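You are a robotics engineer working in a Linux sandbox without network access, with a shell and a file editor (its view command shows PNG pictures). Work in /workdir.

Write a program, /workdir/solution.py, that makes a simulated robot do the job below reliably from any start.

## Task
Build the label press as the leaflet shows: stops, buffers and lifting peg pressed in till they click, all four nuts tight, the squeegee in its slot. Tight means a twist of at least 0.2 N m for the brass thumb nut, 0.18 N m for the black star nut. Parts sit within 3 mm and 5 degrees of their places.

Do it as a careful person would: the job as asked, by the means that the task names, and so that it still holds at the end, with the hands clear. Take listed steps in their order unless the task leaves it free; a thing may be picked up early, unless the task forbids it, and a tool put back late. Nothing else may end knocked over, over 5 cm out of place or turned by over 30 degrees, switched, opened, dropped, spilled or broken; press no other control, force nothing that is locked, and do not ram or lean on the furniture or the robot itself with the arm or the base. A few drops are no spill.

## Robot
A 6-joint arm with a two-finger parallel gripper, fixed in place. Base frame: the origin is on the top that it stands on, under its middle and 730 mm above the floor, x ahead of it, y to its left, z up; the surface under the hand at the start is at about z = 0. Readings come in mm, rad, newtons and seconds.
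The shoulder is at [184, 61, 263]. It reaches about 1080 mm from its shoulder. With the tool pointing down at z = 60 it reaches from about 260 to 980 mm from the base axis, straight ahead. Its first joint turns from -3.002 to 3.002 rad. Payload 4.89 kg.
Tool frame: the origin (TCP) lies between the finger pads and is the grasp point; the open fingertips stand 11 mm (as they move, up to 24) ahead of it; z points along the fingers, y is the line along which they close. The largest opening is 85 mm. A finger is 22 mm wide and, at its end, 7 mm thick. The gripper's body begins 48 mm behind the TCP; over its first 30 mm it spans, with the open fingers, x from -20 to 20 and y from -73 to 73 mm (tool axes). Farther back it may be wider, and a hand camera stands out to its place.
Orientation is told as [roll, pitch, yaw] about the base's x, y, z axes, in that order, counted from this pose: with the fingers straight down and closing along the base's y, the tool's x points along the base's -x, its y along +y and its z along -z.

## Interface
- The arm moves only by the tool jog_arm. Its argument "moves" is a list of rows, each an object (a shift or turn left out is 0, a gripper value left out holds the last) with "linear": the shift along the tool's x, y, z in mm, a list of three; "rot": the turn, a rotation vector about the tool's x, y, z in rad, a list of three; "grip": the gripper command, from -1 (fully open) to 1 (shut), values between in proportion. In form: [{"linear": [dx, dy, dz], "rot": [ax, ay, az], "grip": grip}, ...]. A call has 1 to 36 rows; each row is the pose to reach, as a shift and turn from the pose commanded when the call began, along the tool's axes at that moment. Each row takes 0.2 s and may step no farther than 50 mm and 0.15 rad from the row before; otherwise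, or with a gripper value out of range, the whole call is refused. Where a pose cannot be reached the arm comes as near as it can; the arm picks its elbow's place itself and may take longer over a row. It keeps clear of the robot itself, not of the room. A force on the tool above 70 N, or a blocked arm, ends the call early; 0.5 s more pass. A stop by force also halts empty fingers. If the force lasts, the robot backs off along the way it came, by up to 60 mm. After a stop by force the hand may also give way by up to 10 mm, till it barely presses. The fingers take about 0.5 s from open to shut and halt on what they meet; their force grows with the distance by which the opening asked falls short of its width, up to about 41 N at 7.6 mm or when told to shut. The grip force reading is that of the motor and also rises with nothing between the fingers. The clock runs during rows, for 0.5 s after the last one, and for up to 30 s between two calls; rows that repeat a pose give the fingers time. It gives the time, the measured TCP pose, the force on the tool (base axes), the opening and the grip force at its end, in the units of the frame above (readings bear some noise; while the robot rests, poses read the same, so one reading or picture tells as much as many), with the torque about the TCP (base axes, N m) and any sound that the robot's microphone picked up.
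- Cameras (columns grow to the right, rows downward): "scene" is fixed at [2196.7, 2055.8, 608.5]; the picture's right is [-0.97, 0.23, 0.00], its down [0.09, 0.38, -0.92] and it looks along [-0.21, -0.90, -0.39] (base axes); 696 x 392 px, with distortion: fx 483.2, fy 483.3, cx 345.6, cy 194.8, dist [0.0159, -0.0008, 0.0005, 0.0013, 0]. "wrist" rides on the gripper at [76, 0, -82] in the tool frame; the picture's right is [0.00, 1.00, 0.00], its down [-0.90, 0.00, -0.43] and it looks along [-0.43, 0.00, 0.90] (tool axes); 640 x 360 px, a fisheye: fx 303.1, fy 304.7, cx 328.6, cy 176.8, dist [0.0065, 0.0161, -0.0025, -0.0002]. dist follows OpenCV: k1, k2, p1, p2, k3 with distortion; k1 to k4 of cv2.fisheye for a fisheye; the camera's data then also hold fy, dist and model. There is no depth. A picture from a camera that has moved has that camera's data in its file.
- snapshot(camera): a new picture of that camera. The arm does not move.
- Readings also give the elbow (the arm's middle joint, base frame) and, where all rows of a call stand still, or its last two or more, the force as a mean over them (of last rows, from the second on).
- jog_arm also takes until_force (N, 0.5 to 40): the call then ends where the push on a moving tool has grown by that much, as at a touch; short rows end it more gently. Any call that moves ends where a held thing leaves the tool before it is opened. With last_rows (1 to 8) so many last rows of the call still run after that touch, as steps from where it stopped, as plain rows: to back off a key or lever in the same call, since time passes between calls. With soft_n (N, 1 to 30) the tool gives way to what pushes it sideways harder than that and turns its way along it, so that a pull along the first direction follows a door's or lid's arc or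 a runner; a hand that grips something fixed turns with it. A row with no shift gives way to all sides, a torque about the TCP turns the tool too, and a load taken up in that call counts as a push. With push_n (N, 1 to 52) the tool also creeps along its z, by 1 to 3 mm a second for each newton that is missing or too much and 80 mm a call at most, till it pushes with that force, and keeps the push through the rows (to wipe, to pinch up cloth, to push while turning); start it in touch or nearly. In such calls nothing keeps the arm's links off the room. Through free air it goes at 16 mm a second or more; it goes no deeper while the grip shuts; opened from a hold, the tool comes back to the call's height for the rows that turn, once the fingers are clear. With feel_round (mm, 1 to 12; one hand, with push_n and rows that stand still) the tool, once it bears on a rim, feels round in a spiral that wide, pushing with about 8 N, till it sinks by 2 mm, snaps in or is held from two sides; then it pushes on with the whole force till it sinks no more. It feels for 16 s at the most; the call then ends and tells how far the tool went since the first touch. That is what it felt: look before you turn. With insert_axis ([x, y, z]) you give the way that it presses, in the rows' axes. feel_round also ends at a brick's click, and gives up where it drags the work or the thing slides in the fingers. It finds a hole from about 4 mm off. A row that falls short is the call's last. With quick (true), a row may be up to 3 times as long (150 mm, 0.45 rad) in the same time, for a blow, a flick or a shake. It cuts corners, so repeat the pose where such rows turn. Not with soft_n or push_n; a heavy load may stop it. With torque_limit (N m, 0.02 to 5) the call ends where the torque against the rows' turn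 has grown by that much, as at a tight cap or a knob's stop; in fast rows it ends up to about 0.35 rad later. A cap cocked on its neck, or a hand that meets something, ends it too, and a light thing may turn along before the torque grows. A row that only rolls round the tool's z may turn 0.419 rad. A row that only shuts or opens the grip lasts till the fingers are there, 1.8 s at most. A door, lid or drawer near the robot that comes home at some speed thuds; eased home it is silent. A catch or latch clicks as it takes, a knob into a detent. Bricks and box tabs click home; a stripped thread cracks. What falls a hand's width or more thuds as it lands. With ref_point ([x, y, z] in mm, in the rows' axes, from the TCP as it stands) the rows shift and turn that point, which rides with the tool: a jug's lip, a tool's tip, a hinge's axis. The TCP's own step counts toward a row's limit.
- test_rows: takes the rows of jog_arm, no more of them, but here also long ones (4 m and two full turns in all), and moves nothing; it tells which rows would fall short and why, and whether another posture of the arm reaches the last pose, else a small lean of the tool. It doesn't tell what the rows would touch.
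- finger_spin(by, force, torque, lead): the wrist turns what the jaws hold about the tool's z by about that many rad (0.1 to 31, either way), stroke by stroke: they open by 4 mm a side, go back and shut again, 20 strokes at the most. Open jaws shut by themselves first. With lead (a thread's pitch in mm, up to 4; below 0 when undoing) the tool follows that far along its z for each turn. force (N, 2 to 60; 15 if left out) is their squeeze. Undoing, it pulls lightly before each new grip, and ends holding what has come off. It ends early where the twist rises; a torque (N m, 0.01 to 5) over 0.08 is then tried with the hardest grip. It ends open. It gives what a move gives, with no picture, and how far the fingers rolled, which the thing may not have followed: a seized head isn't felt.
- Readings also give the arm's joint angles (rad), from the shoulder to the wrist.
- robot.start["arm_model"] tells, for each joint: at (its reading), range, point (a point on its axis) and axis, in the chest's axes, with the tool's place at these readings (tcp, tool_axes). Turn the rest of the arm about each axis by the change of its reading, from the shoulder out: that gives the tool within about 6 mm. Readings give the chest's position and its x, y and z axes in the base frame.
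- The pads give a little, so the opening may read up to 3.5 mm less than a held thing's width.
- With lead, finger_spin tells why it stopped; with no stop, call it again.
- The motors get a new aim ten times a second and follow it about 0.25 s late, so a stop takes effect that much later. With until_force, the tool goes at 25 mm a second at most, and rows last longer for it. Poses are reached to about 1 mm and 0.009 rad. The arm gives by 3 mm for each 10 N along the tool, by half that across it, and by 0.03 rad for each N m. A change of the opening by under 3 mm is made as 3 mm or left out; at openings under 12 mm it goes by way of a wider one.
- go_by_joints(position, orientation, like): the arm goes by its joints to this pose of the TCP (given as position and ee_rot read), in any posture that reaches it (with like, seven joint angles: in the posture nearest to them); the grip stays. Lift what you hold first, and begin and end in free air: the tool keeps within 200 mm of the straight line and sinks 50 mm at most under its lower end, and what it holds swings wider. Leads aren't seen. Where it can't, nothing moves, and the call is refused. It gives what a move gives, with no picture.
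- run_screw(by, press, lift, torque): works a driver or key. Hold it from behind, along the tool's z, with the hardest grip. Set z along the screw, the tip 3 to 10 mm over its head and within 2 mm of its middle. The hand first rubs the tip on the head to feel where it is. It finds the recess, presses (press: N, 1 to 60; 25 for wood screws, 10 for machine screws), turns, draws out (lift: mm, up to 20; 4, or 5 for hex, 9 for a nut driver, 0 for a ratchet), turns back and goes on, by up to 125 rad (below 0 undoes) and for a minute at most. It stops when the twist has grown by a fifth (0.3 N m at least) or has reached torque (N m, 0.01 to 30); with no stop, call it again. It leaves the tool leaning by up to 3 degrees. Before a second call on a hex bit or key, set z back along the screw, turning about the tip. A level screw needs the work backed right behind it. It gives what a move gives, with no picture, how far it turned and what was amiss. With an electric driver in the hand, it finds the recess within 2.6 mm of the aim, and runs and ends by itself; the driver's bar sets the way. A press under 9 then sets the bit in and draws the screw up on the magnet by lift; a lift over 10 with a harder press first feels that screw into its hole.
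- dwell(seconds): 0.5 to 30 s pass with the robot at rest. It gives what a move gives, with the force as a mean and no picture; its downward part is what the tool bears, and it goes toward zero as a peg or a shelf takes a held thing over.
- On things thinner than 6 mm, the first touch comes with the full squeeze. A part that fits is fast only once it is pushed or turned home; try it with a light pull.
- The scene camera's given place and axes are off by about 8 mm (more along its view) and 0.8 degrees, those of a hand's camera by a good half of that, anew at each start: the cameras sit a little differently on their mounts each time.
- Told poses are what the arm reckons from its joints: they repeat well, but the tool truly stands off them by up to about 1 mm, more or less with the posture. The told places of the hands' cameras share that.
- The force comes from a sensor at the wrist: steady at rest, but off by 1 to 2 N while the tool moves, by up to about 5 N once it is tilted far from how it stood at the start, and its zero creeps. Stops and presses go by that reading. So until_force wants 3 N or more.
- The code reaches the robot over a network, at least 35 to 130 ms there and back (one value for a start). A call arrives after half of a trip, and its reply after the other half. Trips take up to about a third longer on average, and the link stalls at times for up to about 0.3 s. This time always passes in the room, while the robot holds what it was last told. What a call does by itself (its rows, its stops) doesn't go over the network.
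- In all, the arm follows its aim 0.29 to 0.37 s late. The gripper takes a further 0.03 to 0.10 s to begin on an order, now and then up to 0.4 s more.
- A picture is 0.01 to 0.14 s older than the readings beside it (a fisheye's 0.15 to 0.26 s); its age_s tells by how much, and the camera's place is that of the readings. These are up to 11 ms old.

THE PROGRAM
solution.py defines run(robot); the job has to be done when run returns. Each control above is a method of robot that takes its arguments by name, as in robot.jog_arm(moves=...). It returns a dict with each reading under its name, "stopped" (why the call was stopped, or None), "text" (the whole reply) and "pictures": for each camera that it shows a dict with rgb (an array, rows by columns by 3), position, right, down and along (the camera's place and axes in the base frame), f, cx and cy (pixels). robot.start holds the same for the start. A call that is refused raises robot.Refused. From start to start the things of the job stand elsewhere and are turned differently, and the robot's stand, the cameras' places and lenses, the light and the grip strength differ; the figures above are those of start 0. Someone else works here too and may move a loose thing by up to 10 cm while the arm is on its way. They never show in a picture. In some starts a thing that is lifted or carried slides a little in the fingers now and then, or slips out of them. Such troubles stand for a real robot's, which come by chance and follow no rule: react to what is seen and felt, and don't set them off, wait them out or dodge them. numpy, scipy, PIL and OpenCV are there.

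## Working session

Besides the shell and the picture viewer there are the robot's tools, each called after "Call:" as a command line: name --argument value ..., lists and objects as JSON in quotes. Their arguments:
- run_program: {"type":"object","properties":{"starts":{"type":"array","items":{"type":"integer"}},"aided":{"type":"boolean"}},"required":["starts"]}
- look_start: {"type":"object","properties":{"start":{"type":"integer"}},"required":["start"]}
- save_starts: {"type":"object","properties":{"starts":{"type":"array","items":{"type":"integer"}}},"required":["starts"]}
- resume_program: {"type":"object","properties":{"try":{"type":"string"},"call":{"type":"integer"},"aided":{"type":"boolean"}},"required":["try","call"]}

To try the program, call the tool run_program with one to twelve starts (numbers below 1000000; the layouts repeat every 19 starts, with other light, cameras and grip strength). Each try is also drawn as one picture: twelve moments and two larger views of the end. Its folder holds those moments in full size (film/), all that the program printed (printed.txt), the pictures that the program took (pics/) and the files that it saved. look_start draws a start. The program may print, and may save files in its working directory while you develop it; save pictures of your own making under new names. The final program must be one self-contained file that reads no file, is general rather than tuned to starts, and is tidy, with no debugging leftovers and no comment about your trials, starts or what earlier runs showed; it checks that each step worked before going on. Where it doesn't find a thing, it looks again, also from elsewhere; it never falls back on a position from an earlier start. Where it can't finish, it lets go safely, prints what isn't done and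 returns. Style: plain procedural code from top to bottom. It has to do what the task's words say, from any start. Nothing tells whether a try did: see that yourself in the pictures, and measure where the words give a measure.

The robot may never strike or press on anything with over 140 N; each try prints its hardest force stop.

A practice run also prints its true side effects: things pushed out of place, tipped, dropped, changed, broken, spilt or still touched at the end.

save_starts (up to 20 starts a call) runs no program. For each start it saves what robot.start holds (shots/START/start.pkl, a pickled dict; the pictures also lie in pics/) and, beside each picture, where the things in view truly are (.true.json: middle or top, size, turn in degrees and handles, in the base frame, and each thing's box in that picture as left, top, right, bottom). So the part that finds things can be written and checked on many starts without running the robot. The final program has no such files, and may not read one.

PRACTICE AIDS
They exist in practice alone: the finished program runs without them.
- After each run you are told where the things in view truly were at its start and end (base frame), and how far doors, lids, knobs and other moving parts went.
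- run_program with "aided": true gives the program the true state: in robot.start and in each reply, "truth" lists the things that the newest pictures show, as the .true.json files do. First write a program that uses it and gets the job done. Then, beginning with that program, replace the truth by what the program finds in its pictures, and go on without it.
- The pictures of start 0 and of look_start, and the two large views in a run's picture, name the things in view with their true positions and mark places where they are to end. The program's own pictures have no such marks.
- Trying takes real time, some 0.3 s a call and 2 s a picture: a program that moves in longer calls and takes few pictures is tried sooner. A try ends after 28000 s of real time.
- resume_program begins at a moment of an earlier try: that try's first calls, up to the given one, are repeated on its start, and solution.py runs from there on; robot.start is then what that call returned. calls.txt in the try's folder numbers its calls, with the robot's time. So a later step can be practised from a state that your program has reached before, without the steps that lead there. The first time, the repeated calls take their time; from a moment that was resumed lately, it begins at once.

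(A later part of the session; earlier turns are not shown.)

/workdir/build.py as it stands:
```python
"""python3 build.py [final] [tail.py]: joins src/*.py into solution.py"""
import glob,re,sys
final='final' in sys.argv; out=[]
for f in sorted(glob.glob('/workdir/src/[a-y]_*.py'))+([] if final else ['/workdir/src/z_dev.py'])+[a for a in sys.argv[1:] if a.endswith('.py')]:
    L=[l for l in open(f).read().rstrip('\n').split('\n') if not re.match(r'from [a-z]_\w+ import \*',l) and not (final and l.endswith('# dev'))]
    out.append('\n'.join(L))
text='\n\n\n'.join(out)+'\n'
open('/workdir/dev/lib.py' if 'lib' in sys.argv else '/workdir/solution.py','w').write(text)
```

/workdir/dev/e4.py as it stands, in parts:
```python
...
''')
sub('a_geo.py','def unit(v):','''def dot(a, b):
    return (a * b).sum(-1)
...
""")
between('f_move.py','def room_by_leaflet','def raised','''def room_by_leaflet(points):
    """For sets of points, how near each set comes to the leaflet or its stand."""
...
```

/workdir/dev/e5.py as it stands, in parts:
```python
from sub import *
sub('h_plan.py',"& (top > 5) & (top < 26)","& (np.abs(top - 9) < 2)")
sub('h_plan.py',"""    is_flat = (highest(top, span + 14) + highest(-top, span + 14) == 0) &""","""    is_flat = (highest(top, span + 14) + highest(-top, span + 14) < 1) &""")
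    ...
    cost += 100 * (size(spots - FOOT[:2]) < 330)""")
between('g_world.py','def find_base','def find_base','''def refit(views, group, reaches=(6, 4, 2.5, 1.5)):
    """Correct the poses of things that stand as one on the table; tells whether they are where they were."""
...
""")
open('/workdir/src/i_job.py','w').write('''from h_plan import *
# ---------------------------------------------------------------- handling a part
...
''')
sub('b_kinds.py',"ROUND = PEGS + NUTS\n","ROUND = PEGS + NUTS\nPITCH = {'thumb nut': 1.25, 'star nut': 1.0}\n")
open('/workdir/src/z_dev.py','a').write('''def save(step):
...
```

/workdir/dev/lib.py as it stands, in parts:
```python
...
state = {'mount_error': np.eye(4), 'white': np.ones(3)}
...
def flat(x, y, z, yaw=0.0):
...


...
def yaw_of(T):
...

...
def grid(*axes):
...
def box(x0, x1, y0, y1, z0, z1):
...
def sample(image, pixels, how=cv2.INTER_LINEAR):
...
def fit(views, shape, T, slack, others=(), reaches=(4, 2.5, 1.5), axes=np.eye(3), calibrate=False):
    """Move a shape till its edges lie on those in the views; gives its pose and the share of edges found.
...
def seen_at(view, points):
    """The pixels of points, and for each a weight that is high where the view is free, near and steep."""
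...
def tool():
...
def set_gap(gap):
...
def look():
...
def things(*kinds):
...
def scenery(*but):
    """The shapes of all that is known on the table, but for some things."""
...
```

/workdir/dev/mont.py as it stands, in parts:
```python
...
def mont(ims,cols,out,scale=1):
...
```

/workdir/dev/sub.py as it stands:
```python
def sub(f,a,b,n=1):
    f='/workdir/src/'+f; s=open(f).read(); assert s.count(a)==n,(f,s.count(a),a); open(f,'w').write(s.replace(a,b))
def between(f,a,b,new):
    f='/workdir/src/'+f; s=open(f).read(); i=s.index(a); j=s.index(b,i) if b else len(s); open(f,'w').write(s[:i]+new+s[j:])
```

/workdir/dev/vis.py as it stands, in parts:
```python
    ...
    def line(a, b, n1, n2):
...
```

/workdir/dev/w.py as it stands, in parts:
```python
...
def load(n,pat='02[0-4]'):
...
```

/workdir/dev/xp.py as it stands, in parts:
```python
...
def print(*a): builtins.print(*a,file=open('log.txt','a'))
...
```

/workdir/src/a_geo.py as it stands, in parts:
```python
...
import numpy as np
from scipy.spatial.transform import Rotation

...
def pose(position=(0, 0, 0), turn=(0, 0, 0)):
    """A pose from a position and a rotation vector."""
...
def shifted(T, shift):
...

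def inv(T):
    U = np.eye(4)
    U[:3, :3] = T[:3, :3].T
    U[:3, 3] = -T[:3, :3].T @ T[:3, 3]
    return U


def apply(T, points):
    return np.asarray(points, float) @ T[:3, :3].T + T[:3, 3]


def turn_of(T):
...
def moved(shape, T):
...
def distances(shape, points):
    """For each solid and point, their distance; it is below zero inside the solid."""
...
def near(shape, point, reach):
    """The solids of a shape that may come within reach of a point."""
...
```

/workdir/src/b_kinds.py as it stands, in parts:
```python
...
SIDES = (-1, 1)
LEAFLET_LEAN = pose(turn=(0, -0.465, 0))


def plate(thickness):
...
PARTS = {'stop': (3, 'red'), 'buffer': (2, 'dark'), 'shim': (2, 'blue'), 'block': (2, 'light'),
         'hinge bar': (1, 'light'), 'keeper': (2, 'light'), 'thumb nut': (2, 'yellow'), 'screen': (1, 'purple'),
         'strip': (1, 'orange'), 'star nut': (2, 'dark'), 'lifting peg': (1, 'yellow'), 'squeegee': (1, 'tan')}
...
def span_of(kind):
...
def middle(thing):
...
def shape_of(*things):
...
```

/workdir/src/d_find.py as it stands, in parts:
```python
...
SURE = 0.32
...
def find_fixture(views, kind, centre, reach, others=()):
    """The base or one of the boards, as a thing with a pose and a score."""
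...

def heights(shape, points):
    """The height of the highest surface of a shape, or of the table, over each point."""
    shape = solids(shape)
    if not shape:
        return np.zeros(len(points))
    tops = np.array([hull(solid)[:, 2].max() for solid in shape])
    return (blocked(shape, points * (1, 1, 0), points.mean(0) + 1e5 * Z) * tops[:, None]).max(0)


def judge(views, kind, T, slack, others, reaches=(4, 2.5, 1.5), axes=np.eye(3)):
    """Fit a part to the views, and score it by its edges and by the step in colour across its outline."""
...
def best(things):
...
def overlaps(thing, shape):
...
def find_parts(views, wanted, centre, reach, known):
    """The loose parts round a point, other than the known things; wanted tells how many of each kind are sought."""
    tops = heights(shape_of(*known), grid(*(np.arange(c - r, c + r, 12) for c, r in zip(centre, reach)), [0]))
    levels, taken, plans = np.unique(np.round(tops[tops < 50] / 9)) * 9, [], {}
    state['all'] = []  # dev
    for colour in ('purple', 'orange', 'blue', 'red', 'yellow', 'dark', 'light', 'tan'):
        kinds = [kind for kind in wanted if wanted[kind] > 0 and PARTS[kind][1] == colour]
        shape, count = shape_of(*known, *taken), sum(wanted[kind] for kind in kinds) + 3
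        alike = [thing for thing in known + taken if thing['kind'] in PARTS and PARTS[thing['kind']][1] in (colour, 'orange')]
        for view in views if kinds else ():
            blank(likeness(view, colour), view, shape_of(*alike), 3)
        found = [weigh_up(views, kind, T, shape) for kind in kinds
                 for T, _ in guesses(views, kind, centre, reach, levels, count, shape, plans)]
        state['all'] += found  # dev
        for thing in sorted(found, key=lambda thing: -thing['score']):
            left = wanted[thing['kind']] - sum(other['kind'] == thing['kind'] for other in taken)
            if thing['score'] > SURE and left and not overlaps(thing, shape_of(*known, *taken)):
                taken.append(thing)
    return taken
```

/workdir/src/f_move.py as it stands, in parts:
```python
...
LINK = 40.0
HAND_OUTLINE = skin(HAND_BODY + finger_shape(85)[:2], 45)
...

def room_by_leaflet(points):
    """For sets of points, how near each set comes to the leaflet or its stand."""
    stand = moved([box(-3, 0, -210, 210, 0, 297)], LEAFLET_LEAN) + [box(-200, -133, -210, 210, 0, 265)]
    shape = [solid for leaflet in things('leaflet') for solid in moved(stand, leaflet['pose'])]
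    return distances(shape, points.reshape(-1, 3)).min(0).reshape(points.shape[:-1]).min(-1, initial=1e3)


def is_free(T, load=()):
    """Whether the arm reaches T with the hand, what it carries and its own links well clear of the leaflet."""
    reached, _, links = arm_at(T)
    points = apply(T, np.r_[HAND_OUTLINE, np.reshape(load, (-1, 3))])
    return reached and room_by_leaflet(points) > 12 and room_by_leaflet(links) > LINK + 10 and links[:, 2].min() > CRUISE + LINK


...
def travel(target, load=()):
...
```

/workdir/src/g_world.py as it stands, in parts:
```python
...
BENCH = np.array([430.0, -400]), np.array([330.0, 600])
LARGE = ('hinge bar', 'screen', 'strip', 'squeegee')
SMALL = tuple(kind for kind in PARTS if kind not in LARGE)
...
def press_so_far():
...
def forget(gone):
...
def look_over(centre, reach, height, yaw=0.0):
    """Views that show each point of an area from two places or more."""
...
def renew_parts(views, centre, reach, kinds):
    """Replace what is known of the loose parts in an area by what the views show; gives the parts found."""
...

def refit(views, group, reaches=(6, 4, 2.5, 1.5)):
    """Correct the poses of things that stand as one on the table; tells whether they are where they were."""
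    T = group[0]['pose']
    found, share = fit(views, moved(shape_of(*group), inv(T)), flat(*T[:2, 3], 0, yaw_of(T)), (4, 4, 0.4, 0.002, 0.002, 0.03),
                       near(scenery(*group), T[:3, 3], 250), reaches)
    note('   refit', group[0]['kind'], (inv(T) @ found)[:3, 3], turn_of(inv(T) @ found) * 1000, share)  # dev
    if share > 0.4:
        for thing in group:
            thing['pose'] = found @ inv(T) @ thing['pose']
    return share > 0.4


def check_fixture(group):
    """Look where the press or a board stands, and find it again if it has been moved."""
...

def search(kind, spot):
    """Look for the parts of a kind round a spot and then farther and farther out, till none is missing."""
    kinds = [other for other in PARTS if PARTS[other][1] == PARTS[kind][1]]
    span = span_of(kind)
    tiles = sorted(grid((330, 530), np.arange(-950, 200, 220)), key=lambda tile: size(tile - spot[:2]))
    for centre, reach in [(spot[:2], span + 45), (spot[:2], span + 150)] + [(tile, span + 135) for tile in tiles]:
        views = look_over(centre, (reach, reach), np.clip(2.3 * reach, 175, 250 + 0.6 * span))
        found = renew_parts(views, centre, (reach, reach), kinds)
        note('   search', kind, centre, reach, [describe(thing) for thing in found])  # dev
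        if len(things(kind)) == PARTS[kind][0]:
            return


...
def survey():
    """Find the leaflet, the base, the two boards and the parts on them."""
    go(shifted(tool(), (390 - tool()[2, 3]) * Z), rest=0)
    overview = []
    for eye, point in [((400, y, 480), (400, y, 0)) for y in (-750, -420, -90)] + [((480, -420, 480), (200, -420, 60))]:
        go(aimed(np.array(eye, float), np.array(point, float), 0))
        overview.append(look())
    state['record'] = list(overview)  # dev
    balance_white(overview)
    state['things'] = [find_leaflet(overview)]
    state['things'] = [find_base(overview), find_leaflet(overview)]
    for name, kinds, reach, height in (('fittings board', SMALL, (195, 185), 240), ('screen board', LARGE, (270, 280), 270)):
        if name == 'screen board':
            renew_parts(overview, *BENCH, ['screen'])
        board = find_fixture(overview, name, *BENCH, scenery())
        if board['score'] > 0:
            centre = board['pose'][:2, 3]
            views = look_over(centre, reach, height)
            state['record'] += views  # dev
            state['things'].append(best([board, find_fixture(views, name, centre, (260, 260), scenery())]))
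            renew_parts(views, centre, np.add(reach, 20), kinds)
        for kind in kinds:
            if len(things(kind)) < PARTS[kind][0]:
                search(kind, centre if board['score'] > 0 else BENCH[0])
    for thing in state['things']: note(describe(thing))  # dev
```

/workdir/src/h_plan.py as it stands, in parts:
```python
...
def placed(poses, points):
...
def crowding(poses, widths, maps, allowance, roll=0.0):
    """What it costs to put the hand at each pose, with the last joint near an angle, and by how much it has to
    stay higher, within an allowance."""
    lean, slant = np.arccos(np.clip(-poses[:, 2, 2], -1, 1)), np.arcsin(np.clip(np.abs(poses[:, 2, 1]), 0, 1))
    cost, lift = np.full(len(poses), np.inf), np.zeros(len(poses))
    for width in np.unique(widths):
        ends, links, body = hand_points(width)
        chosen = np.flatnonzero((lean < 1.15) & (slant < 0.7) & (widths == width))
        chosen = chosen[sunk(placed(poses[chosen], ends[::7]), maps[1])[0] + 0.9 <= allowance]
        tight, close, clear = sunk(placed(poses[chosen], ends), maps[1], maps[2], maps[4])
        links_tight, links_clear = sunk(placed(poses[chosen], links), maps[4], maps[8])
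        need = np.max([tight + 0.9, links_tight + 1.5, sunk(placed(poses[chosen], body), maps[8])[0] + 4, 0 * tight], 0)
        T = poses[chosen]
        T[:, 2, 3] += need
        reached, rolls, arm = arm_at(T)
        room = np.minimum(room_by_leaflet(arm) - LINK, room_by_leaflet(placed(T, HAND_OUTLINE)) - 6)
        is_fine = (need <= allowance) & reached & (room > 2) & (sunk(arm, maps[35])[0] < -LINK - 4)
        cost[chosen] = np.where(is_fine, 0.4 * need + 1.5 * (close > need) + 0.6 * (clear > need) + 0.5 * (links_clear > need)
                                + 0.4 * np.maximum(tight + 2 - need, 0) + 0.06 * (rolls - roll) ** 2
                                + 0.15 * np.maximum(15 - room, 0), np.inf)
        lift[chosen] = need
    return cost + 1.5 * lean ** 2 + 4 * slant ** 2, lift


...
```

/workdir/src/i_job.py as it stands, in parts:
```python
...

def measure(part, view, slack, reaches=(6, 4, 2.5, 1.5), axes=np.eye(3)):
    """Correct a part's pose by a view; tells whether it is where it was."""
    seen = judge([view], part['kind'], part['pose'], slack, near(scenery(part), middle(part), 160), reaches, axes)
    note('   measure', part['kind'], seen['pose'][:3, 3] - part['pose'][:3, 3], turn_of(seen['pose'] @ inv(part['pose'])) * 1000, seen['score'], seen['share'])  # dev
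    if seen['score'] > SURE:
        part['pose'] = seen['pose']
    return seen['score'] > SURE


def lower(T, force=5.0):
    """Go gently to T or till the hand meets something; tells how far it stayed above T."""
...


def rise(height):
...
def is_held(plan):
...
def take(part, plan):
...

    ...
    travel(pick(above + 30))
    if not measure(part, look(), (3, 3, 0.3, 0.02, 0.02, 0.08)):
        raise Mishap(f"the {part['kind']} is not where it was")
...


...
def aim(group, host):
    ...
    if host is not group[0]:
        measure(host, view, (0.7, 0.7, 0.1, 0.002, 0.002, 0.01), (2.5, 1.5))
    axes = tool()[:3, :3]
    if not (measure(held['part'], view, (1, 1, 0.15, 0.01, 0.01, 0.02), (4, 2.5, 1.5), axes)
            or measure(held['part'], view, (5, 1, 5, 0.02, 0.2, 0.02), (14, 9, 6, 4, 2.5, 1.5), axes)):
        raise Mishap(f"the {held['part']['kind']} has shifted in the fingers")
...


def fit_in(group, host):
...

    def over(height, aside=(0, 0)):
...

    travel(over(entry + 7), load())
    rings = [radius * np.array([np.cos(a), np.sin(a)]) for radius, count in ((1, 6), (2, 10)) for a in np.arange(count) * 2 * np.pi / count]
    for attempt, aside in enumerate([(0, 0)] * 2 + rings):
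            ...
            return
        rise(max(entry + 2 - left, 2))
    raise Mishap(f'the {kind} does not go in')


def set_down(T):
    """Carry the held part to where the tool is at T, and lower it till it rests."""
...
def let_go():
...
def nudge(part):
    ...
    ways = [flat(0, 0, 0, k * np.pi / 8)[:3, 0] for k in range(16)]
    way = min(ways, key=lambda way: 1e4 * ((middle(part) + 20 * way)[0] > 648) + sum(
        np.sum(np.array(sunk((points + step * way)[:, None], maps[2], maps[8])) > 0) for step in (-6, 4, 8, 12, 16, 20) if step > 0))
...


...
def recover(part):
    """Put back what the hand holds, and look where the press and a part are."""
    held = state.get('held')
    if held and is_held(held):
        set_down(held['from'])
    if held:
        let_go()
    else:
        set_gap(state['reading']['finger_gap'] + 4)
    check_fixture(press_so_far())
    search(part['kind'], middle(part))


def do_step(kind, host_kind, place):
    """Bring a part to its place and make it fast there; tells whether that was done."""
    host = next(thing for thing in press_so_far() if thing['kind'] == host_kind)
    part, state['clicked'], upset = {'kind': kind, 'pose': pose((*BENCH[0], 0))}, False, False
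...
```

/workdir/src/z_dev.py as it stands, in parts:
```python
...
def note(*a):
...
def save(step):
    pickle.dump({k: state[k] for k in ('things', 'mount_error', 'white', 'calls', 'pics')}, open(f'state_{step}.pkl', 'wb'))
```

View /workdir/dev/v.png

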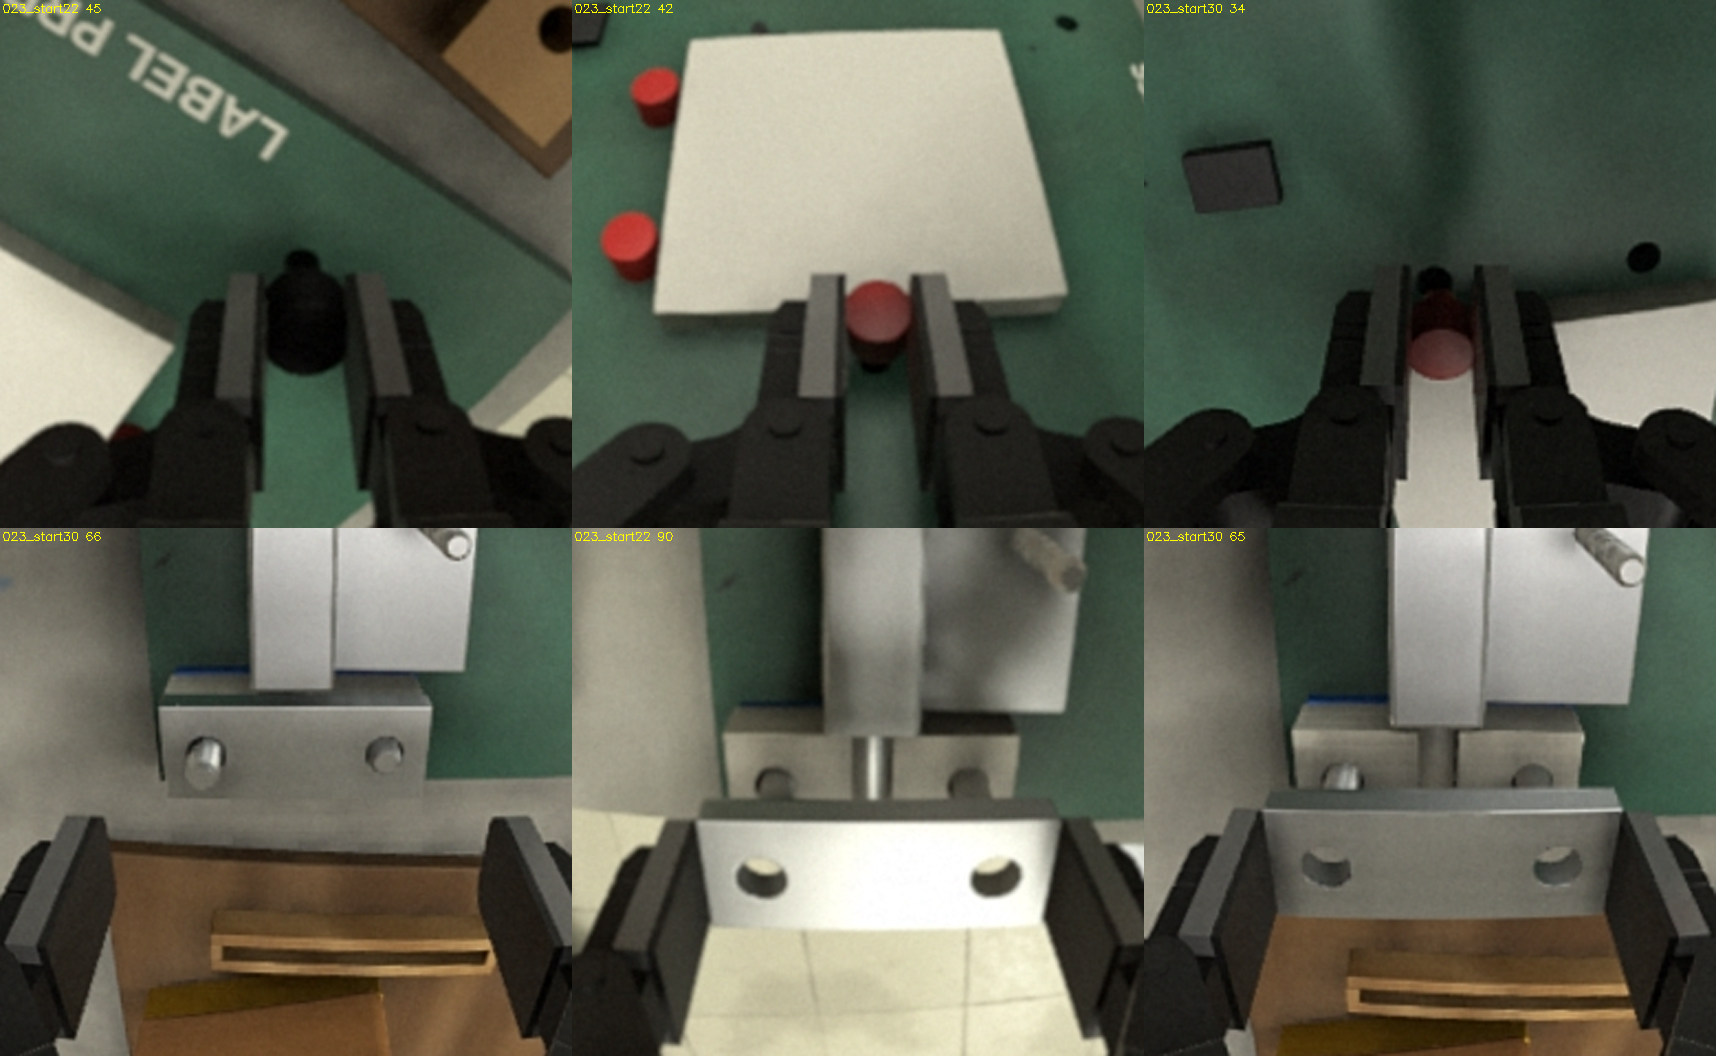

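```bash
cd /workdir/dev; cat > q1.py <<'E'
from w import *
ims=[]
for n in (30,22,19,21,33,36):
    V=load(n)[:4]; p=2.6
    xs,ys=np.arange(-100,800,p),np.arange(-1250,450,p); P=grid(xs,ys,[0]).reshape(len(xs),-1,3)
    S=[seen_at(v,P) for v in V]; rgb=sum(sample(v['rgb'],px)*w[...,None] for v,(px,w) in zip(V,S))/(sum(w for _,w in S)[...,None]+1e-6)
    im=rgb[...,::-1].clip(0,255).astype(np.uint8).copy()
    for y in range(-1200,450,100): cv2.putText(im,str(y),(int((y+1250)/p),10),0,.3,(0,255,255)); cv2.line(im,(int((y+1250)/p),0),(int((y+1250)/p),400),(0,255,255) if y==-1000 else (0,255,255),1) if y in(-1000,200) else None
    cv2.line(im,(0,int(760/p)),(700,int(760/p)),(0,255,255),1)
    cv2.putText(im,str(n),(4,30),0,.6,(255,0,255),2); ims.append(im)
mont(ims,2,'v.png',1.3)
E
python3 q1.py; for n in 19 20 21 22 23 24 25 26 27 28 29 30 31 32 33 34 35 36 37; do python3 -c "
import json,glob;f=glob.glob('/workdir/runs/02[0-2]_start$n/pics/000_scene.json')[0];print($n,json.load(open(f))['position'],end='; ')"; done
```

```text
19 [2838.8, 2006.7, 780.3]; 20 [2780.5, 1598.6, 513.3]; 21 [1470.9, 2126.8, 1556.5]; 22 [2667.0, 2104.5, 537.6]; 23 [2362.4, -885.2, 1591.1]; 24 [2927.3, 1381.3, 531.3]; 25 [2916.1, 1819.9, 712.1]; 26 [1695.0, 2102.7, 668.3]; 27 [3099.0, 1091.6, 1426.7]; 28 [1779.9, 2035.4, 1581.1]; 29 [3169.4, 1530.0, 819.4]; 30 [2118.9, 2028.4, 792.5]; 31 [2679.4, 1989.0, 884.8]; 32 [2768.4, 1998.1, 641.2]; 33 [1608.5, 1854.1, 1273.4]; 34 [2129.7, 2291.7, 1146.7]; 35 [1851.0, 2082.4, 1502.7]; 36 [1601.3, 1861.0, 1313.4]; 37 [1713.9, 2154.9, 1567.3]; 
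```

View /workdir/dev/v.png

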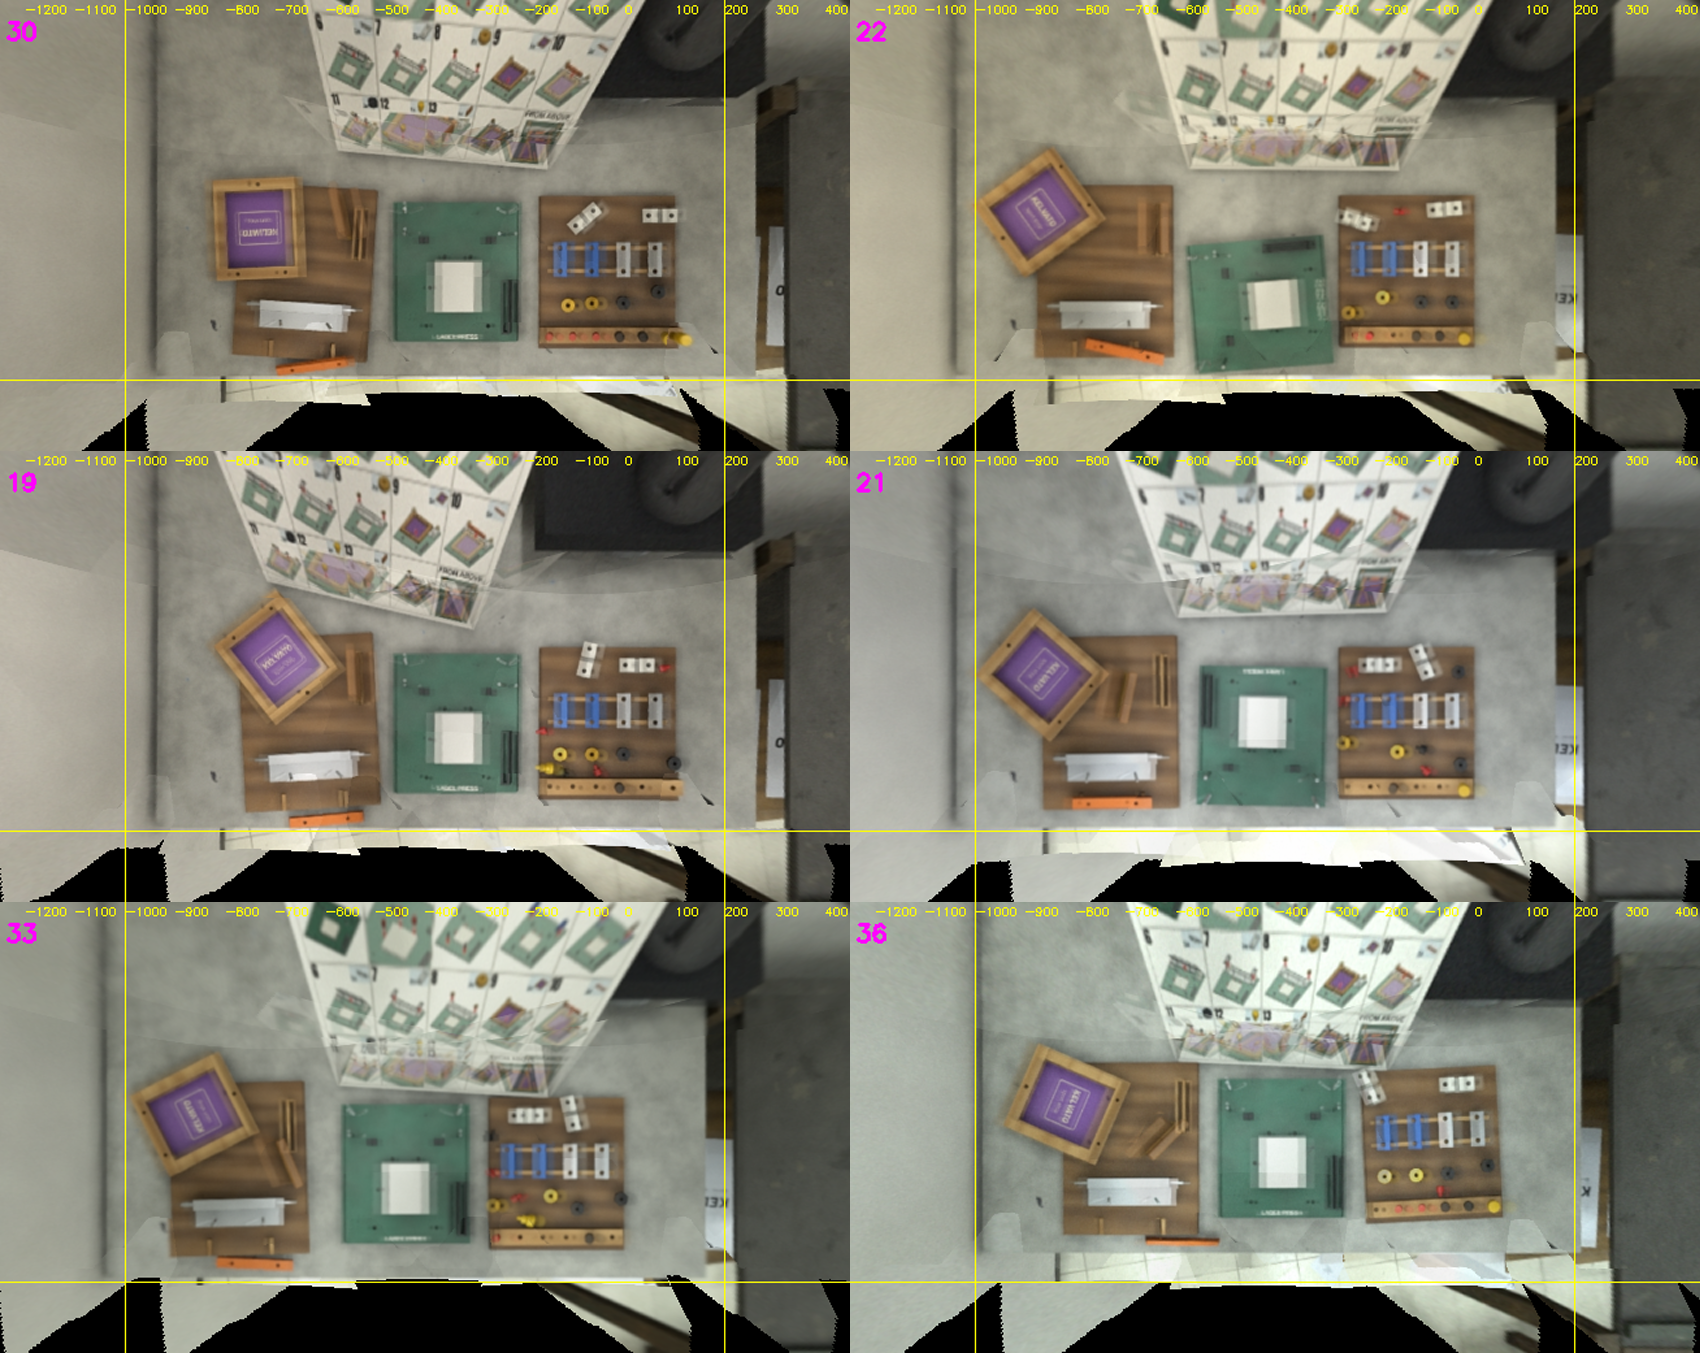

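```bash
cd /workdir/dev; cat > q2.py <<'E'
from w import *
TABLE=[box(-540,210,-600,600,-25,0)]
for n in range(19,38):
    V=load(n)[:4]
    state['mount_error'],state['things']=pickle.load(open(f'world_{n}.pkl','rb'))
    a,b=[things(k)[0]['pose'][:2,3] for k in ('fittings board','screen board')]; c=(a+b)/2
    T,share=fit(V,TABLE,flat(*c,0),(30,30,.01,1e-4,1e-4,.01),scenery(),(20,14,9,6,4,2.5))
    print(n,a.round(),b.round(),things('base')[0]['pose'][:2,3].round(),'mean',c.round(),'table',T[:2,3].round(),round(yaw_of(T),3),round(share,2),'screen',(things('screen')[0]['pose'][:2,3]-T[:2,3]).round())
E
python3 q2.py
```

```text
19 [442. -37.] [ 441. -631.] [ 442. -338.] mean [ 441. -334.] table [ 442. -336.] 0.001 0.73 screen [-125. -357.]
20 [442. -88.] [ 427. -694.] [ 442. -388.] mean [ 434. -391.] table [ 441. -386.] 0.001 0.72 screen [-102. -410.]
21 [ 442. -139.] [ 441. -729.] [ 467. -426.] mean [ 441. -434.] table [ 441. -438.] 0.0 0.81 screen [ -95. -421.]
22 [ 441. -139.] [ 441. -739.] [ 505. -432.] mean [ 441. -439.] table [ 440. -438.] -0.001 0.81 screen [-113. -426.]
23 [ 442. -140.] [ 447. -766.] [ 442. -440.] mean [ 444. -453.] table [ 441. -439.] -0.002 0.82 screen [ -80. -411.]
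24 [ 441. -139.] [ 437. -777.] [ 442. -439.] mean [ 439. -458.] table [ 441. -439.] 0.001 0.81 screen [-127. -408.]
25 [ 382. -152.] [ 392. -751.] [ 392. -439.] mean [ 387. -452.] table [ 390. -439.] -0.001 0.8 screen [-101. -403.]
26 [ 423. -140.] [ 437. -734.] [ 441. -438.] mean [ 430. -437.] table [ 439. -437.] 0.002 0.77 screen [-108. -415.]
27 [ 385. -129.] [ 405. -785.] [ 391. -438.] mean [ 395. -457.] table [ 390. -437.] -0.0 0.77 screen [ -98. -427.]
28 [ 383. -139.] [ 382. -772.] [ 391. -439.] mean [ 383. -456.] table [ 390. -437.] -0.0 0.74 screen [-126. -415.]
29 [ 428. -125.] [ 443. -740.] [ 442. -440.] mean [ 435. -432.] table [ 441. -439.] 0.001 0.75 screen [ -75. -427.]
30 [442. -39.] [ 443. -640.] [ 442. -339.] mean [ 442. -340.] table [ 441. -337.] -0.001 0.8 screen [ -82. -393.]
31 [ 442. -140.] [ 439. -769.] [ 442. -440.] mean [ 440. -454.] table [ 441. -440.] -0.0 0.8 screen [ -66. -377.]
32 [ 438. -138.] [ 438. -764.] [ 441. -439.] mean [ 438. -451.] table [ 440. -440.] -0.001 0.69 screen [ -91. -400.]
33 [ 442. -139.] [ 432. -773.] [ 442. -439.] mean [ 437. -456.] table [ 440. -438.] -0.001 0.75 screen [-114. -416.]
34 [442. -39.] [ 446. -624.] [ 443. -339.] mean [ 444. -332.] table [ 441. -338.] 0.0 0.66 screen [ -84. -383.]
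35 [ 442. -138.] [ 442. -739.] [ 442. -439.] mean [ 442. -439.] table [ 441. -437.] -0.0 0.76 screen [-116. -344.]
36 [384. -90.] [ 392. -688.] [ 392. -388.] mean [ 388. -389.] table [ 391. -387.] -0.0 0.78 screen [ -83. -425.]
37 [442. -39.] [ 446. -665.] [ 442. -339.] mean [ 444. -352.] table [ 440. -337.] -0.001 0.72 screen [ -86. -390.]
```

```bash
cd /workdir/dev; cat > e6.py <<'E'
from sub import *
between('a_geo.py','def inv(T)','def apply','')
sub('a_geo.py',"from scipy.spatial","from numpy.linalg import inv\nfrom scipy.spatial")
sub('b_kinds.py',"LEAFLET_LEAN = pose(turn=(0, -0.465, 0))\n","LEAFLET_LEAN = pose(turn=(0, -0.465, 0))\nTABLE = [box(-540, 210, -600, 600, -25, 0)]\n")
sub('d_find.py',"def heights(shape, points):",'''def find_table(views, fixtures):
    """The pose of the table top, by its edges; the base and the boards stand in a row along its middle."""
    offsets = {'base': 0, 'fittings board': 300, 'screen board': -300}
    spot = np.median([thing['pose'][:2, 3] - (0, offsets[thing['kind']]) for thing in fixtures], 0)
    return fit(views, TABLE, flat(*spot, 0), (30, 30, 0.01, 1e-4, 1e-4, 0.01), shape_of(*fixtures), (20, 14, 9, 6, 4, 2.5))[0]


def on_table(point, margin=0.0):
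    return 'table' not in state or distances(moved(TABLE, state['table']), np.array([[*point[:2], -12.5]])).min() < -min(margin, 12)


def heights(shape, points):''')
sub('d_find.py',"""            if thing['score'] > SURE and left and not overlaps(thing, shape_of(*known, *taken)):""",
"""            if thing['score'] > SURE and left and on_table(middle(thing)) and not overlaps(thing, shape_of(*known, *taken)):""")
between('f_move.py','def room_by_leaflet','def is_free','''def room(points):
    """For sets of points, how near each set comes to the leaflet, its stand, or the wall at the table's end."""
    stand = moved([box(-3, 0, -210, 210, 0, 297)], LEAFLET_LEAN) + [box(-200, -133, -210, 210, 0, 265)]
    shape = [solid for leaflet in things('leaflet') for solid in moved(stand, leaflet['pose'])]
    if 'table' in state:
        shape += moved([box(-1000, 1000, -1500, -620, 0, 1500)], state['table'])
    return distances(shape, points.reshape(-1, 3)).min(0).reshape(points.shape[:-1]).min(-1, initial=1e3)


''')
sub('f_move.py',"room_by_leaflet","room",2)
sub('f_move.py',"well clear of the leaflet.","well clear of the leaflet and the wall.")
sub('h_plan.py',"room = np.minimum(room_by_leaflet(arm) - LINK, room_by_leaflet(placed(T, HAND_OUTLINE)) - 6)","spare = np.minimum(room(arm) - LINK, room(placed(T, HAND_OUTLINE)) - 6)")
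sub('h_plan.py',"(room > 2)","(spare > 2)")
sub('h_plan.py',"15 - room","15 - spare")
sub('g_world.py',"tiles = sorted(grid((330, 530), np.arange(-950, 200, 220)), key=","tiles = sorted(apply(state['table'], grid((-120, 90), np.arange(-480, 481, 240), [0]))[:, :2], key=")
between('g_world.py',"    for name, kinds, reach, height in","    for thing in state['things']: note",'''    renew_parts(overview, *BENCH, ['screen'])
    for name in ('fittings board', 'screen board'):
        state['things'].append(find_fixture(overview, name, *BENCH, scenery()))
        if state['things'][-1]['score'] == 0:
            state['things'].pop()
    state['table'] = find_table(overview, things('base', 'fittings board', 'screen board'))
    for name, kinds, offset, reach, height in (('fittings board', SMALL, 300, (195, 185), 240),
                                               ('screen board', LARGE, -300, (250, 280), 270)):
        centre = apply(state['table'], (0, offset, 0))[:2]
        views, boards = look_over(centre, reach, height), things(name)
        state['record'] += views  # dev
        forget(boards)
        board = best(boards + [find_fixture(views, name, centre, (280, 280), scenery())])
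        state['things'] += [board] * (board['score'] > 0)
        renew_parts(views, centre, np.add(reach, 20), kinds)
    for kind in PARTS:
        if len(things(kind)) < PARTS[kind][0]:
            search(kind, apply(state['table'], (0, 300 if kind in SMALL else -300, 0)))
''')
sub('g_world.py',"""    for centre, reach in [(spot[:2], span + 45), (spot[:2], span + 150)] + [(tile, span + 135) for tile in tiles]:""",
"""    for centre, reach in [(spot[:2], span + 45), (spot[:2], span + 150)] + [(tile, span + 140) for tile in tiles]:""")
between('i_job.py','SNUG','def lower','''def measure(part, views, slack, reaches=(6, 4, 2.5, 1.5), axes=np.eye(3), least=SURE):
    """Correct a part's pose by some views; tells whether it is where it was."""
    seen = judge(views, part['kind'], part['pose'], slack, near(scenery(part), middle(part), 160), reaches, axes)
    note('   measure', part['kind'], seen['pose'][:3, 3] - part['pose'][:3, 3], turn_of(seen['pose'] @ inv(part['pose'])) * 1000, seen['score'], seen['share'])  # dev
    is_there = seen['score'] > least or PARTS[part['kind']][1] == 'light' and seen['share'] > 0.55
    if is_there:
        part['pose'] = seen['pose']
    return is_there


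''')
sub('i_job.py',"measure(part, look(),","measure(part, [look()],")
sub('i_job.py',"measure(host, view,","measure(host, [view],")
sub('i_job.py',"measure(part, view,","measure(part, [view],")
sub('i_job.py',"measure(held['part'], view, (1, 1, 0.15, 0.01, 0.01, 0.02), (4, 2.5, 1.5), axes)","measure(held['part'], [view], (1, 1, 0.15, 0.01, 0.01, 0.02), (4, 2.5, 1.5), axes, 0.2)")
sub('i_job.py',"measure(held['part'], view, (5,","measure(held['part'], [view], (5,")
sub('i_job.py',"""    travel(over(entry + 7), load())
""","""    travel(over(entry + 14), load())
""")
sub('i_job.py',"""        rise(max(entry + 2 - left, 2))
""","""        if left > entry + 1:  # The part has slid down in the fingers.
            held['hold'] = inv(tool()) @ shifted(held['part']['pose'], (entry - left) * Z)
        rise(max(entry - left, 0) + (2 if attempt else 14))
""")
sub('i_job.py',"""    held = state.get('held')
    if held and is_held(held):
        set_down(held['from'])
    if held:
        let_go()
    else:
        set_gap(state['reading']['finger_gap'] + 4)
    check_fixture(press_so_far())
    search(part['kind'], middle(part))
""","""    held = state.get('held')
    if held and is_held(held):
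        set_down(held['from'])
    if held:
        part['pose'] = tool() @ held['hold']
        let_go()
    else:
        set_gap(state['reading']['finger_gap'] + 4)
    check_fixture(press_so_far())
    reach = span_of(part['kind']) + 45
    views = look_over(middle(part), (reach, reach), max(2.3 * reach, 175))
    if not measure(part, views, (2, 2, 2, 0.05, 0.05, 0.05), least=0.45):
        search(part['kind'], middle(part), views)
""")
sub('g_world.py',"def search(kind, spot):","def search(kind, spot, views=()):")
sub('g_world.py',"""        views = look_over(centre, (reach, reach), np.clip(2.3 * reach, 175, 250 + 0.6 * span))
        found = renew_parts(views, centre, (reach, reach), kinds)
""","""        views = views or look_over(centre, (reach, reach), np.clip(2.3 * reach, 175, 250 + 0.6 * span))
        found, views = renew_parts(views, centre, (reach, reach), kinds), ()
""")
sub('i_job.py',"1e4 * ((middle(part) + 20 * way)[0] > 648)","1e4 * (not on_table(middle(part) + 20 * way, 12))")
sub('z_dev.py',"'white', 'calls'","'white', 'table', 'calls'")
E
python3 e6.py; cd ..; python3 build.py; grep -n "find_fixture" src/d_find.py
```

```text
135:def find_fixture(views, kind, centre, reach, others=()):
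```

Call:
run_program --starts '[30,22]'

```text
start 30: the program crashed; ended at 61 s after 35 calls; force stops 0; side effects: none; picture: runs/024_start30/film.png
truly, at the start (base frame, mm): press base middle [442.0, -339.0, 26.0], turned 90.0 degrees; blue shim middle [417.0, -129.0, 20.0], turned 90.0 degrees; white bearing block middle [338.0, -83.0, 16.0], turned -139.0 degrees; keeper plate middle [417.0, -9.0, 21.0], turned 90.0 degrees; blue shim middle [417.0, -69.0, 20.0], turned 90.0 degrees; white bearing block middle [333.0, 61.0, 16.0], turned 0.0 degrees; keeper plate middle [417.0, 51.0, 21.0], turned 90.0 degrees; hinge bar middle [525.0, -646.0, 31.0], turned 86.0 degrees; label screen middle [359.0, -731.0, 18.0], turned -88.0 degrees; orange clamp strip middle [623.0, -624.0, 16.0], turned -80.0 degrees; small squeegee middle [335.0, -557.0, 38.0], turned 102.0 degrees; red lay stop middle [562.0, -149.0, 22.0], turned 90.0 degrees; red lay stop middle [562.0, -105.0, 22.0], turned 90.0 degrees; red lay stop middle [562.0, -61.0, 22.0], turned 90.0 degrees; black buffer middle [562.0, -17.0, 23.0], turned 90.0 degrees; black buffer middle [562.0, 27.0, 23.0], turned 90.0 degrees
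truly, at the end (base frame, mm): press base middle [442.0, -339.0, 26.0], turned 90.0 degrees; blue shim middle [417.0, -129.0, 20.0], turned 90.0 degrees; white bearing block middle [338.0, -83.0, 16.0], turned -139.0 degrees; keeper plate middle [417.0, -9.0, 21.0], turned 90.0 degrees; blue shim middle [417.0, -69.0, 20.0], turned 90.0 degrees; white bearing block middle [333.0, 61.0, 16.0], turned 0.0 degrees; keeper plate middle [417.0, 51.0, 21.0], turned 90.0 degrees; hinge bar middle [525.0, -646.0, 31.0], turned 86.0 degrees; label screen middle [359.0, -731.0, 18.0], turned -88.0 degrees; orange clamp strip middle [623.0, -624.0, 16.0], turned -80.0 degrees; small squeegee middle [335.0, -557.0, 38.0], turned 102.0 degrees; red lay stop middle [562.0, -149.0, 22.0], turned 90.0 degrees; red lay stop middle [562.0, -105.0, 22.0], turned 90.0 degrees; red lay stop middle [562.0, -61.0, 22.0], turned 90.0 degrees; black buffer middle [562.0, -17.0, 23.0], turned 90.0 degrees; black buffer middle [562.0, 27.0, 23.0], turned 90.0 degrees
Traceback (most recent call last):
  File "solution.py", line 1467, in run
    survey()
    ~~~~~~^^
  File "solution.py", line 1007, in survey
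    state['things'] += [board] * (board['score'] > 0)
                       ~~~~~~~~^~~~~~~~~~~~~~~~~~~~~~
TypeError: can't multiply sequence by non-int of type 'numpy.bool'

start 22: the program crashed; ended at 62 s after 35 calls; force stops 0; side effects: none; picture: runs/024_start22/film.png
truly, at the start (base frame, mm): press base middle [506.0, -432.0, 26.0], turned -176.0 degrees; blue shim middle [417.0, -229.0, 20.0], turned 90.0 degrees; white bearing block middle [343.0, -238.0, 16.0], turned -17.0 degrees; keeper plate middle [417.0, -109.0, 21.0], turned 90.0 degrees; blue shim middle [417.0, -169.0, 20.0], turned 90.0 degrees; white bearing block middle [322.0, -64.0, 16.0], turned 4.0 degrees; keeper plate middle [417.0, -49.0, 21.0], turned 90.0 degrees; hinge bar middle [524.0, -739.0, 31.0], turned 90.0 degrees; label screen middle [328.0, -864.0, 18.0], turned 36.0 degrees; orange clamp strip middle [594.0, -702.0, 19.0], turned 79.0 degrees; small squeegee middle [362.0, -634.0, 38.0], turned 90.0 degrees; red lay stop middle [562.0, -249.0, 22.0], turned 90.0 degrees; red lay stop middle [562.0, -205.0, 22.0], turned 90.0 degrees; red lay stop middle [327.0, -151.0, 16.0], turned -100.0 degrees; black buffer middle [562.0, -117.0, 23.0], turned 90.0 degrees; black buffer middle [562.0, -73.0, 23.0], turned 90.0 degrees
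truly, at the end (base frame, mm): press base middle [506.0, -432.0, 26.0], turned -176.0 degrees; blue shim middle [417.0, -229.0, 20.0], turned 90.0 degrees; white bearing block middle [343.0, -238.0, 16.0], turned -17.0 degrees; keeper plate middle [417.0, -109.0, 21.0], turned 90.0 degrees; blue shim middle [417.0, -169.0, 20.0], turned 90.0 degrees; white bearing block middle [322.0, -64.0, 16.0], turned 4.0 degrees; keeper plate middle [417.0, -49.0, 21.0], turned 90.0 degrees; hinge bar middle [524.0, -739.0, 31.0], turned 90.0 degrees; label screen middle [328.0, -864.0, 18.0], turned 36.0 degrees; orange clamp strip middle [594.0, -702.0, 19.0], turned 79.0 degrees; small squeegee middle [362.0, -634.0, 38.0], turned 90.0 degrees; red lay stop middle [562.0, -249.0, 22.0], turned 90.0 degrees; red lay stop middle [562.0, -205.0, 22.0], turned 90.0 degrees; red lay stop middle [327.0, -151.0, 16.0], turned -100.0 degrees; black buffer middle [562.0, -117.0, 23.0], turned 90.0 degrees; black buffer middle [562.0, -73.0, 23.0], turned 90.0 degrees
Traceback (most recent call last):
  File "solution.py", line 1467, in run
    survey()
    ~~~~~~^^
  File "solution.py", line 1007, in survey
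    state['things'] += [board] * (board['score'] > 0)
                       ~~~~~~~~^~~~~~~~~~~~~~~~~~~~~~
TypeError: can't multiply sequence by non-int of type 'numpy.bool'
```

```bash
cd /workdir/dev; cat > e7.py <<'E'
from sub import *
between('g_world.py',"    for name in ('fittings board', 'screen board'):","    for kind in PARTS:",'''    for name in ('fittings board', 'screen board'):
        renew_board(overview, name, *BENCH)
    state['table'] = find_table(overview, things('base', 'fittings board', 'screen board'))
    for name, kinds, offset, reach, height in (('fittings board', SMALL, 300, (195, 185), 240),
                                               ('screen board', LARGE, -300, (250, 280), 270)):
        centre = apply(state['table'], (0, offset, 0))[:2]
        views = look_over(centre, reach, height)
        state['record'] += views  # dev
        renew_board(views, name, centre, (280, 280))
        renew_parts(views, centre, np.add(reach, 20), kinds)
''')
sub('g_world.py',"def refit(views",'''def renew_board(views, name, centre, reach):
    known = things(name)
    forget(known)
    board = best(known + [find_fixture(views, name, centre, reach, scenery())])
    if board['score'] > 0:
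        state['things'].append(board)


def refit(views''')
E
python3 e7.py; cd ..; python3 build.py; python3 -m pyflakes solution.py 2>&1 | head
```

```text
python3.13: No module named pyflakes
```

Call:
run_program --starts '[30,22]'

```text
start 30: the program ran to its end; ended at 586 s after 382 calls; force stops 0; side effects: none; picture: runs/025_start30/film.png
truly, at the start (base frame, mm): press base middle [442.0, -339.0, 26.0], turned 90.0 degrees; blue shim middle [417.0, -129.0, 20.0], turned 90.0 degrees; white bearing block middle [338.0, -83.0, 16.0], turned -139.0 degrees; keeper plate middle [417.0, -9.0, 21.0], turned 90.0 degrees; blue shim middle [417.0, -69.0, 20.0], turned 90.0 degrees; white bearing block middle [333.0, 61.0, 16.0], turned 0.0 degrees; keeper plate middle [417.0, 51.0, 21.0], turned 90.0 degrees; hinge bar middle [525.0, -646.0, 31.0], turned 86.0 degrees; label screen middle [359.0, -731.0, 18.0], turned -88.0 degrees; orange clamp strip middle [623.0, -624.0, 16.0], turned -80.0 degrees; small squeegee middle [335.0, -557.0, 38.0], turned 102.0 degrees; red lay stop middle [562.0, -149.0, 22.0], turned 90.0 degrees; red lay stop middle [562.0, -105.0, 22.0], turned 90.0 degrees; red lay stop middle [562.0, -61.0, 22.0], turned 90.0 degrees; black buffer middle [562.0, -17.0, 23.0], turned 90.0 degrees; black buffer middle [562.0, 27.0, 23.0], turned 90.0 degrees
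truly, at the end (base frame, mm): press base middle [440.0, -339.0, 26.0], turned 89.0 degrees; blue shim middle [344.0, -440.0, 17.0], turned 90.0 degrees; white bearing block middle [339.0, -83.0, 16.0], turned -139.0 degrees; keeper plate middle [418.0, -9.0, 21.0], turned 90.0 degrees; blue shim middle [417.0, -64.0, 20.0], turned 90.0 degrees; white bearing block middle [334.0, 61.0, 16.0], turned 0.0 degrees; keeper plate middle [418.0, 51.0, 21.0], turned 90.0 degrees; hinge bar middle [525.0, -646.0, 31.0], turned 86.0 degrees; label screen middle [359.0, -731.0, 18.0], turned -88.0 degrees; orange clamp strip middle [623.0, -624.0, 16.0], turned -80.0 degrees; small squeegee middle [335.0, -557.0, 38.0], turned 102.0 degrees; red lay stop middle [412.0, -364.0, 15.0], turned 114.0 degrees; red lay stop middle [469.0, -393.0, 15.0], turned 33.0 degrees; red lay stop middle [412.0, -314.0, 15.0], turned 116.0 degrees; black buffer middle [545.0, -281.0, 16.0], turned 60.0 degrees; black buffer middle [543.0, -401.0, 16.0], turned 80.0 degrees
Not done: shim, shim, block, block, hinge bar, keeper, keeper, thumb nut, thumb nut, screen, strip, star nut, star nut, lifting peg, squeegee

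start 22: the program ran to its end; ended at 1594 s after 585 calls; force stops 1, the hardest at 70 N; side effects: none; picture: runs/025_start22/film.png
truly, at the start (base frame, mm): press base middle [506.0, -432.0, 26.0], turned -176.0 degrees; blue shim middle [417.0, -229.0, 20.0], turned 90.0 degrees; white bearing block middle [343.0, -238.0, 16.0], turned -17.0 degrees; keeper plate middle [417.0, -109.0, 21.0], turned 90.0 degrees; blue shim middle [417.0, -169.0, 20.0], turned 90.0 degrees; white bearing block middle [322.0, -64.0, 16.0], turned 4.0 degrees; keeper plate middle [417.0, -49.0, 21.0], turned 90.0 degrees; hinge bar middle [524.0, -739.0, 31.0], turned 90.0 degrees; label screen middle [328.0, -864.0, 18.0], turned 36.0 degrees; orange clamp strip middle [594.0, -702.0, 19.0], turned 79.0 degrees; small squeegee middle [362.0, -634.0, 38.0], turned 90.0 degrees; red lay stop middle [562.0, -249.0, 22.0], turned 90.0 degrees; red lay stop middle [562.0, -205.0, 22.0], turned 90.0 degrees; red lay stop middle [327.0, -151.0, 16.0], turned -100.0 degrees; black buffer middle [562.0, -117.0, 23.0], turned 90.0 degrees; black buffer middle [562.0, -73.0, 23.0], turned 90.0 degrees
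truly, at the end (base frame, mm): press base middle [505.0, -431.0, 26.0], turned -176.0 degrees; white bearing block middle [613.0, -519.0, 26.0], turned 4.0 degrees; label screen middle [504.0, -412.0, 36.0], turned -176.0 degrees; orange clamp strip middle [511.0, -496.0, 49.0], turned -176.0 degrees; small squeegee middle [362.0, -634.0, 38.0], turned 90.0 degrees; black buffer middle [438.0, -332.0, 16.0], turned 46.0 degrees; black buffer middle [558.0, -323.0, 16.0], turned 88.0 degrees; yellow lifting peg middle [498.0, -328.0, 52.0], turned 59.0 degrees; fittings board middle [442.0, -139.0, 11.0], turned 90.0 degrees
truly, parts that move: white proof box left side turns from 90 (shut) to 0 (open) degrees: 0 at the start, 0 to 0 on the way, 0 at the end; white proof box left front ear turns from 90 (shut) to 0 (open) degrees: -0 at the start, -0 to -0 on the way, -0 at the end; white proof box left lid wing turns from 90 (shut) to 0 (open) degrees: 0 at the start, 0 to 0 on the way, 0 at the end
stop: the hand was stopped as it rose
thumb nut: the hand was stopped as it rose
squeegee: the squeegee is not where it was
Not done: squeegee
```

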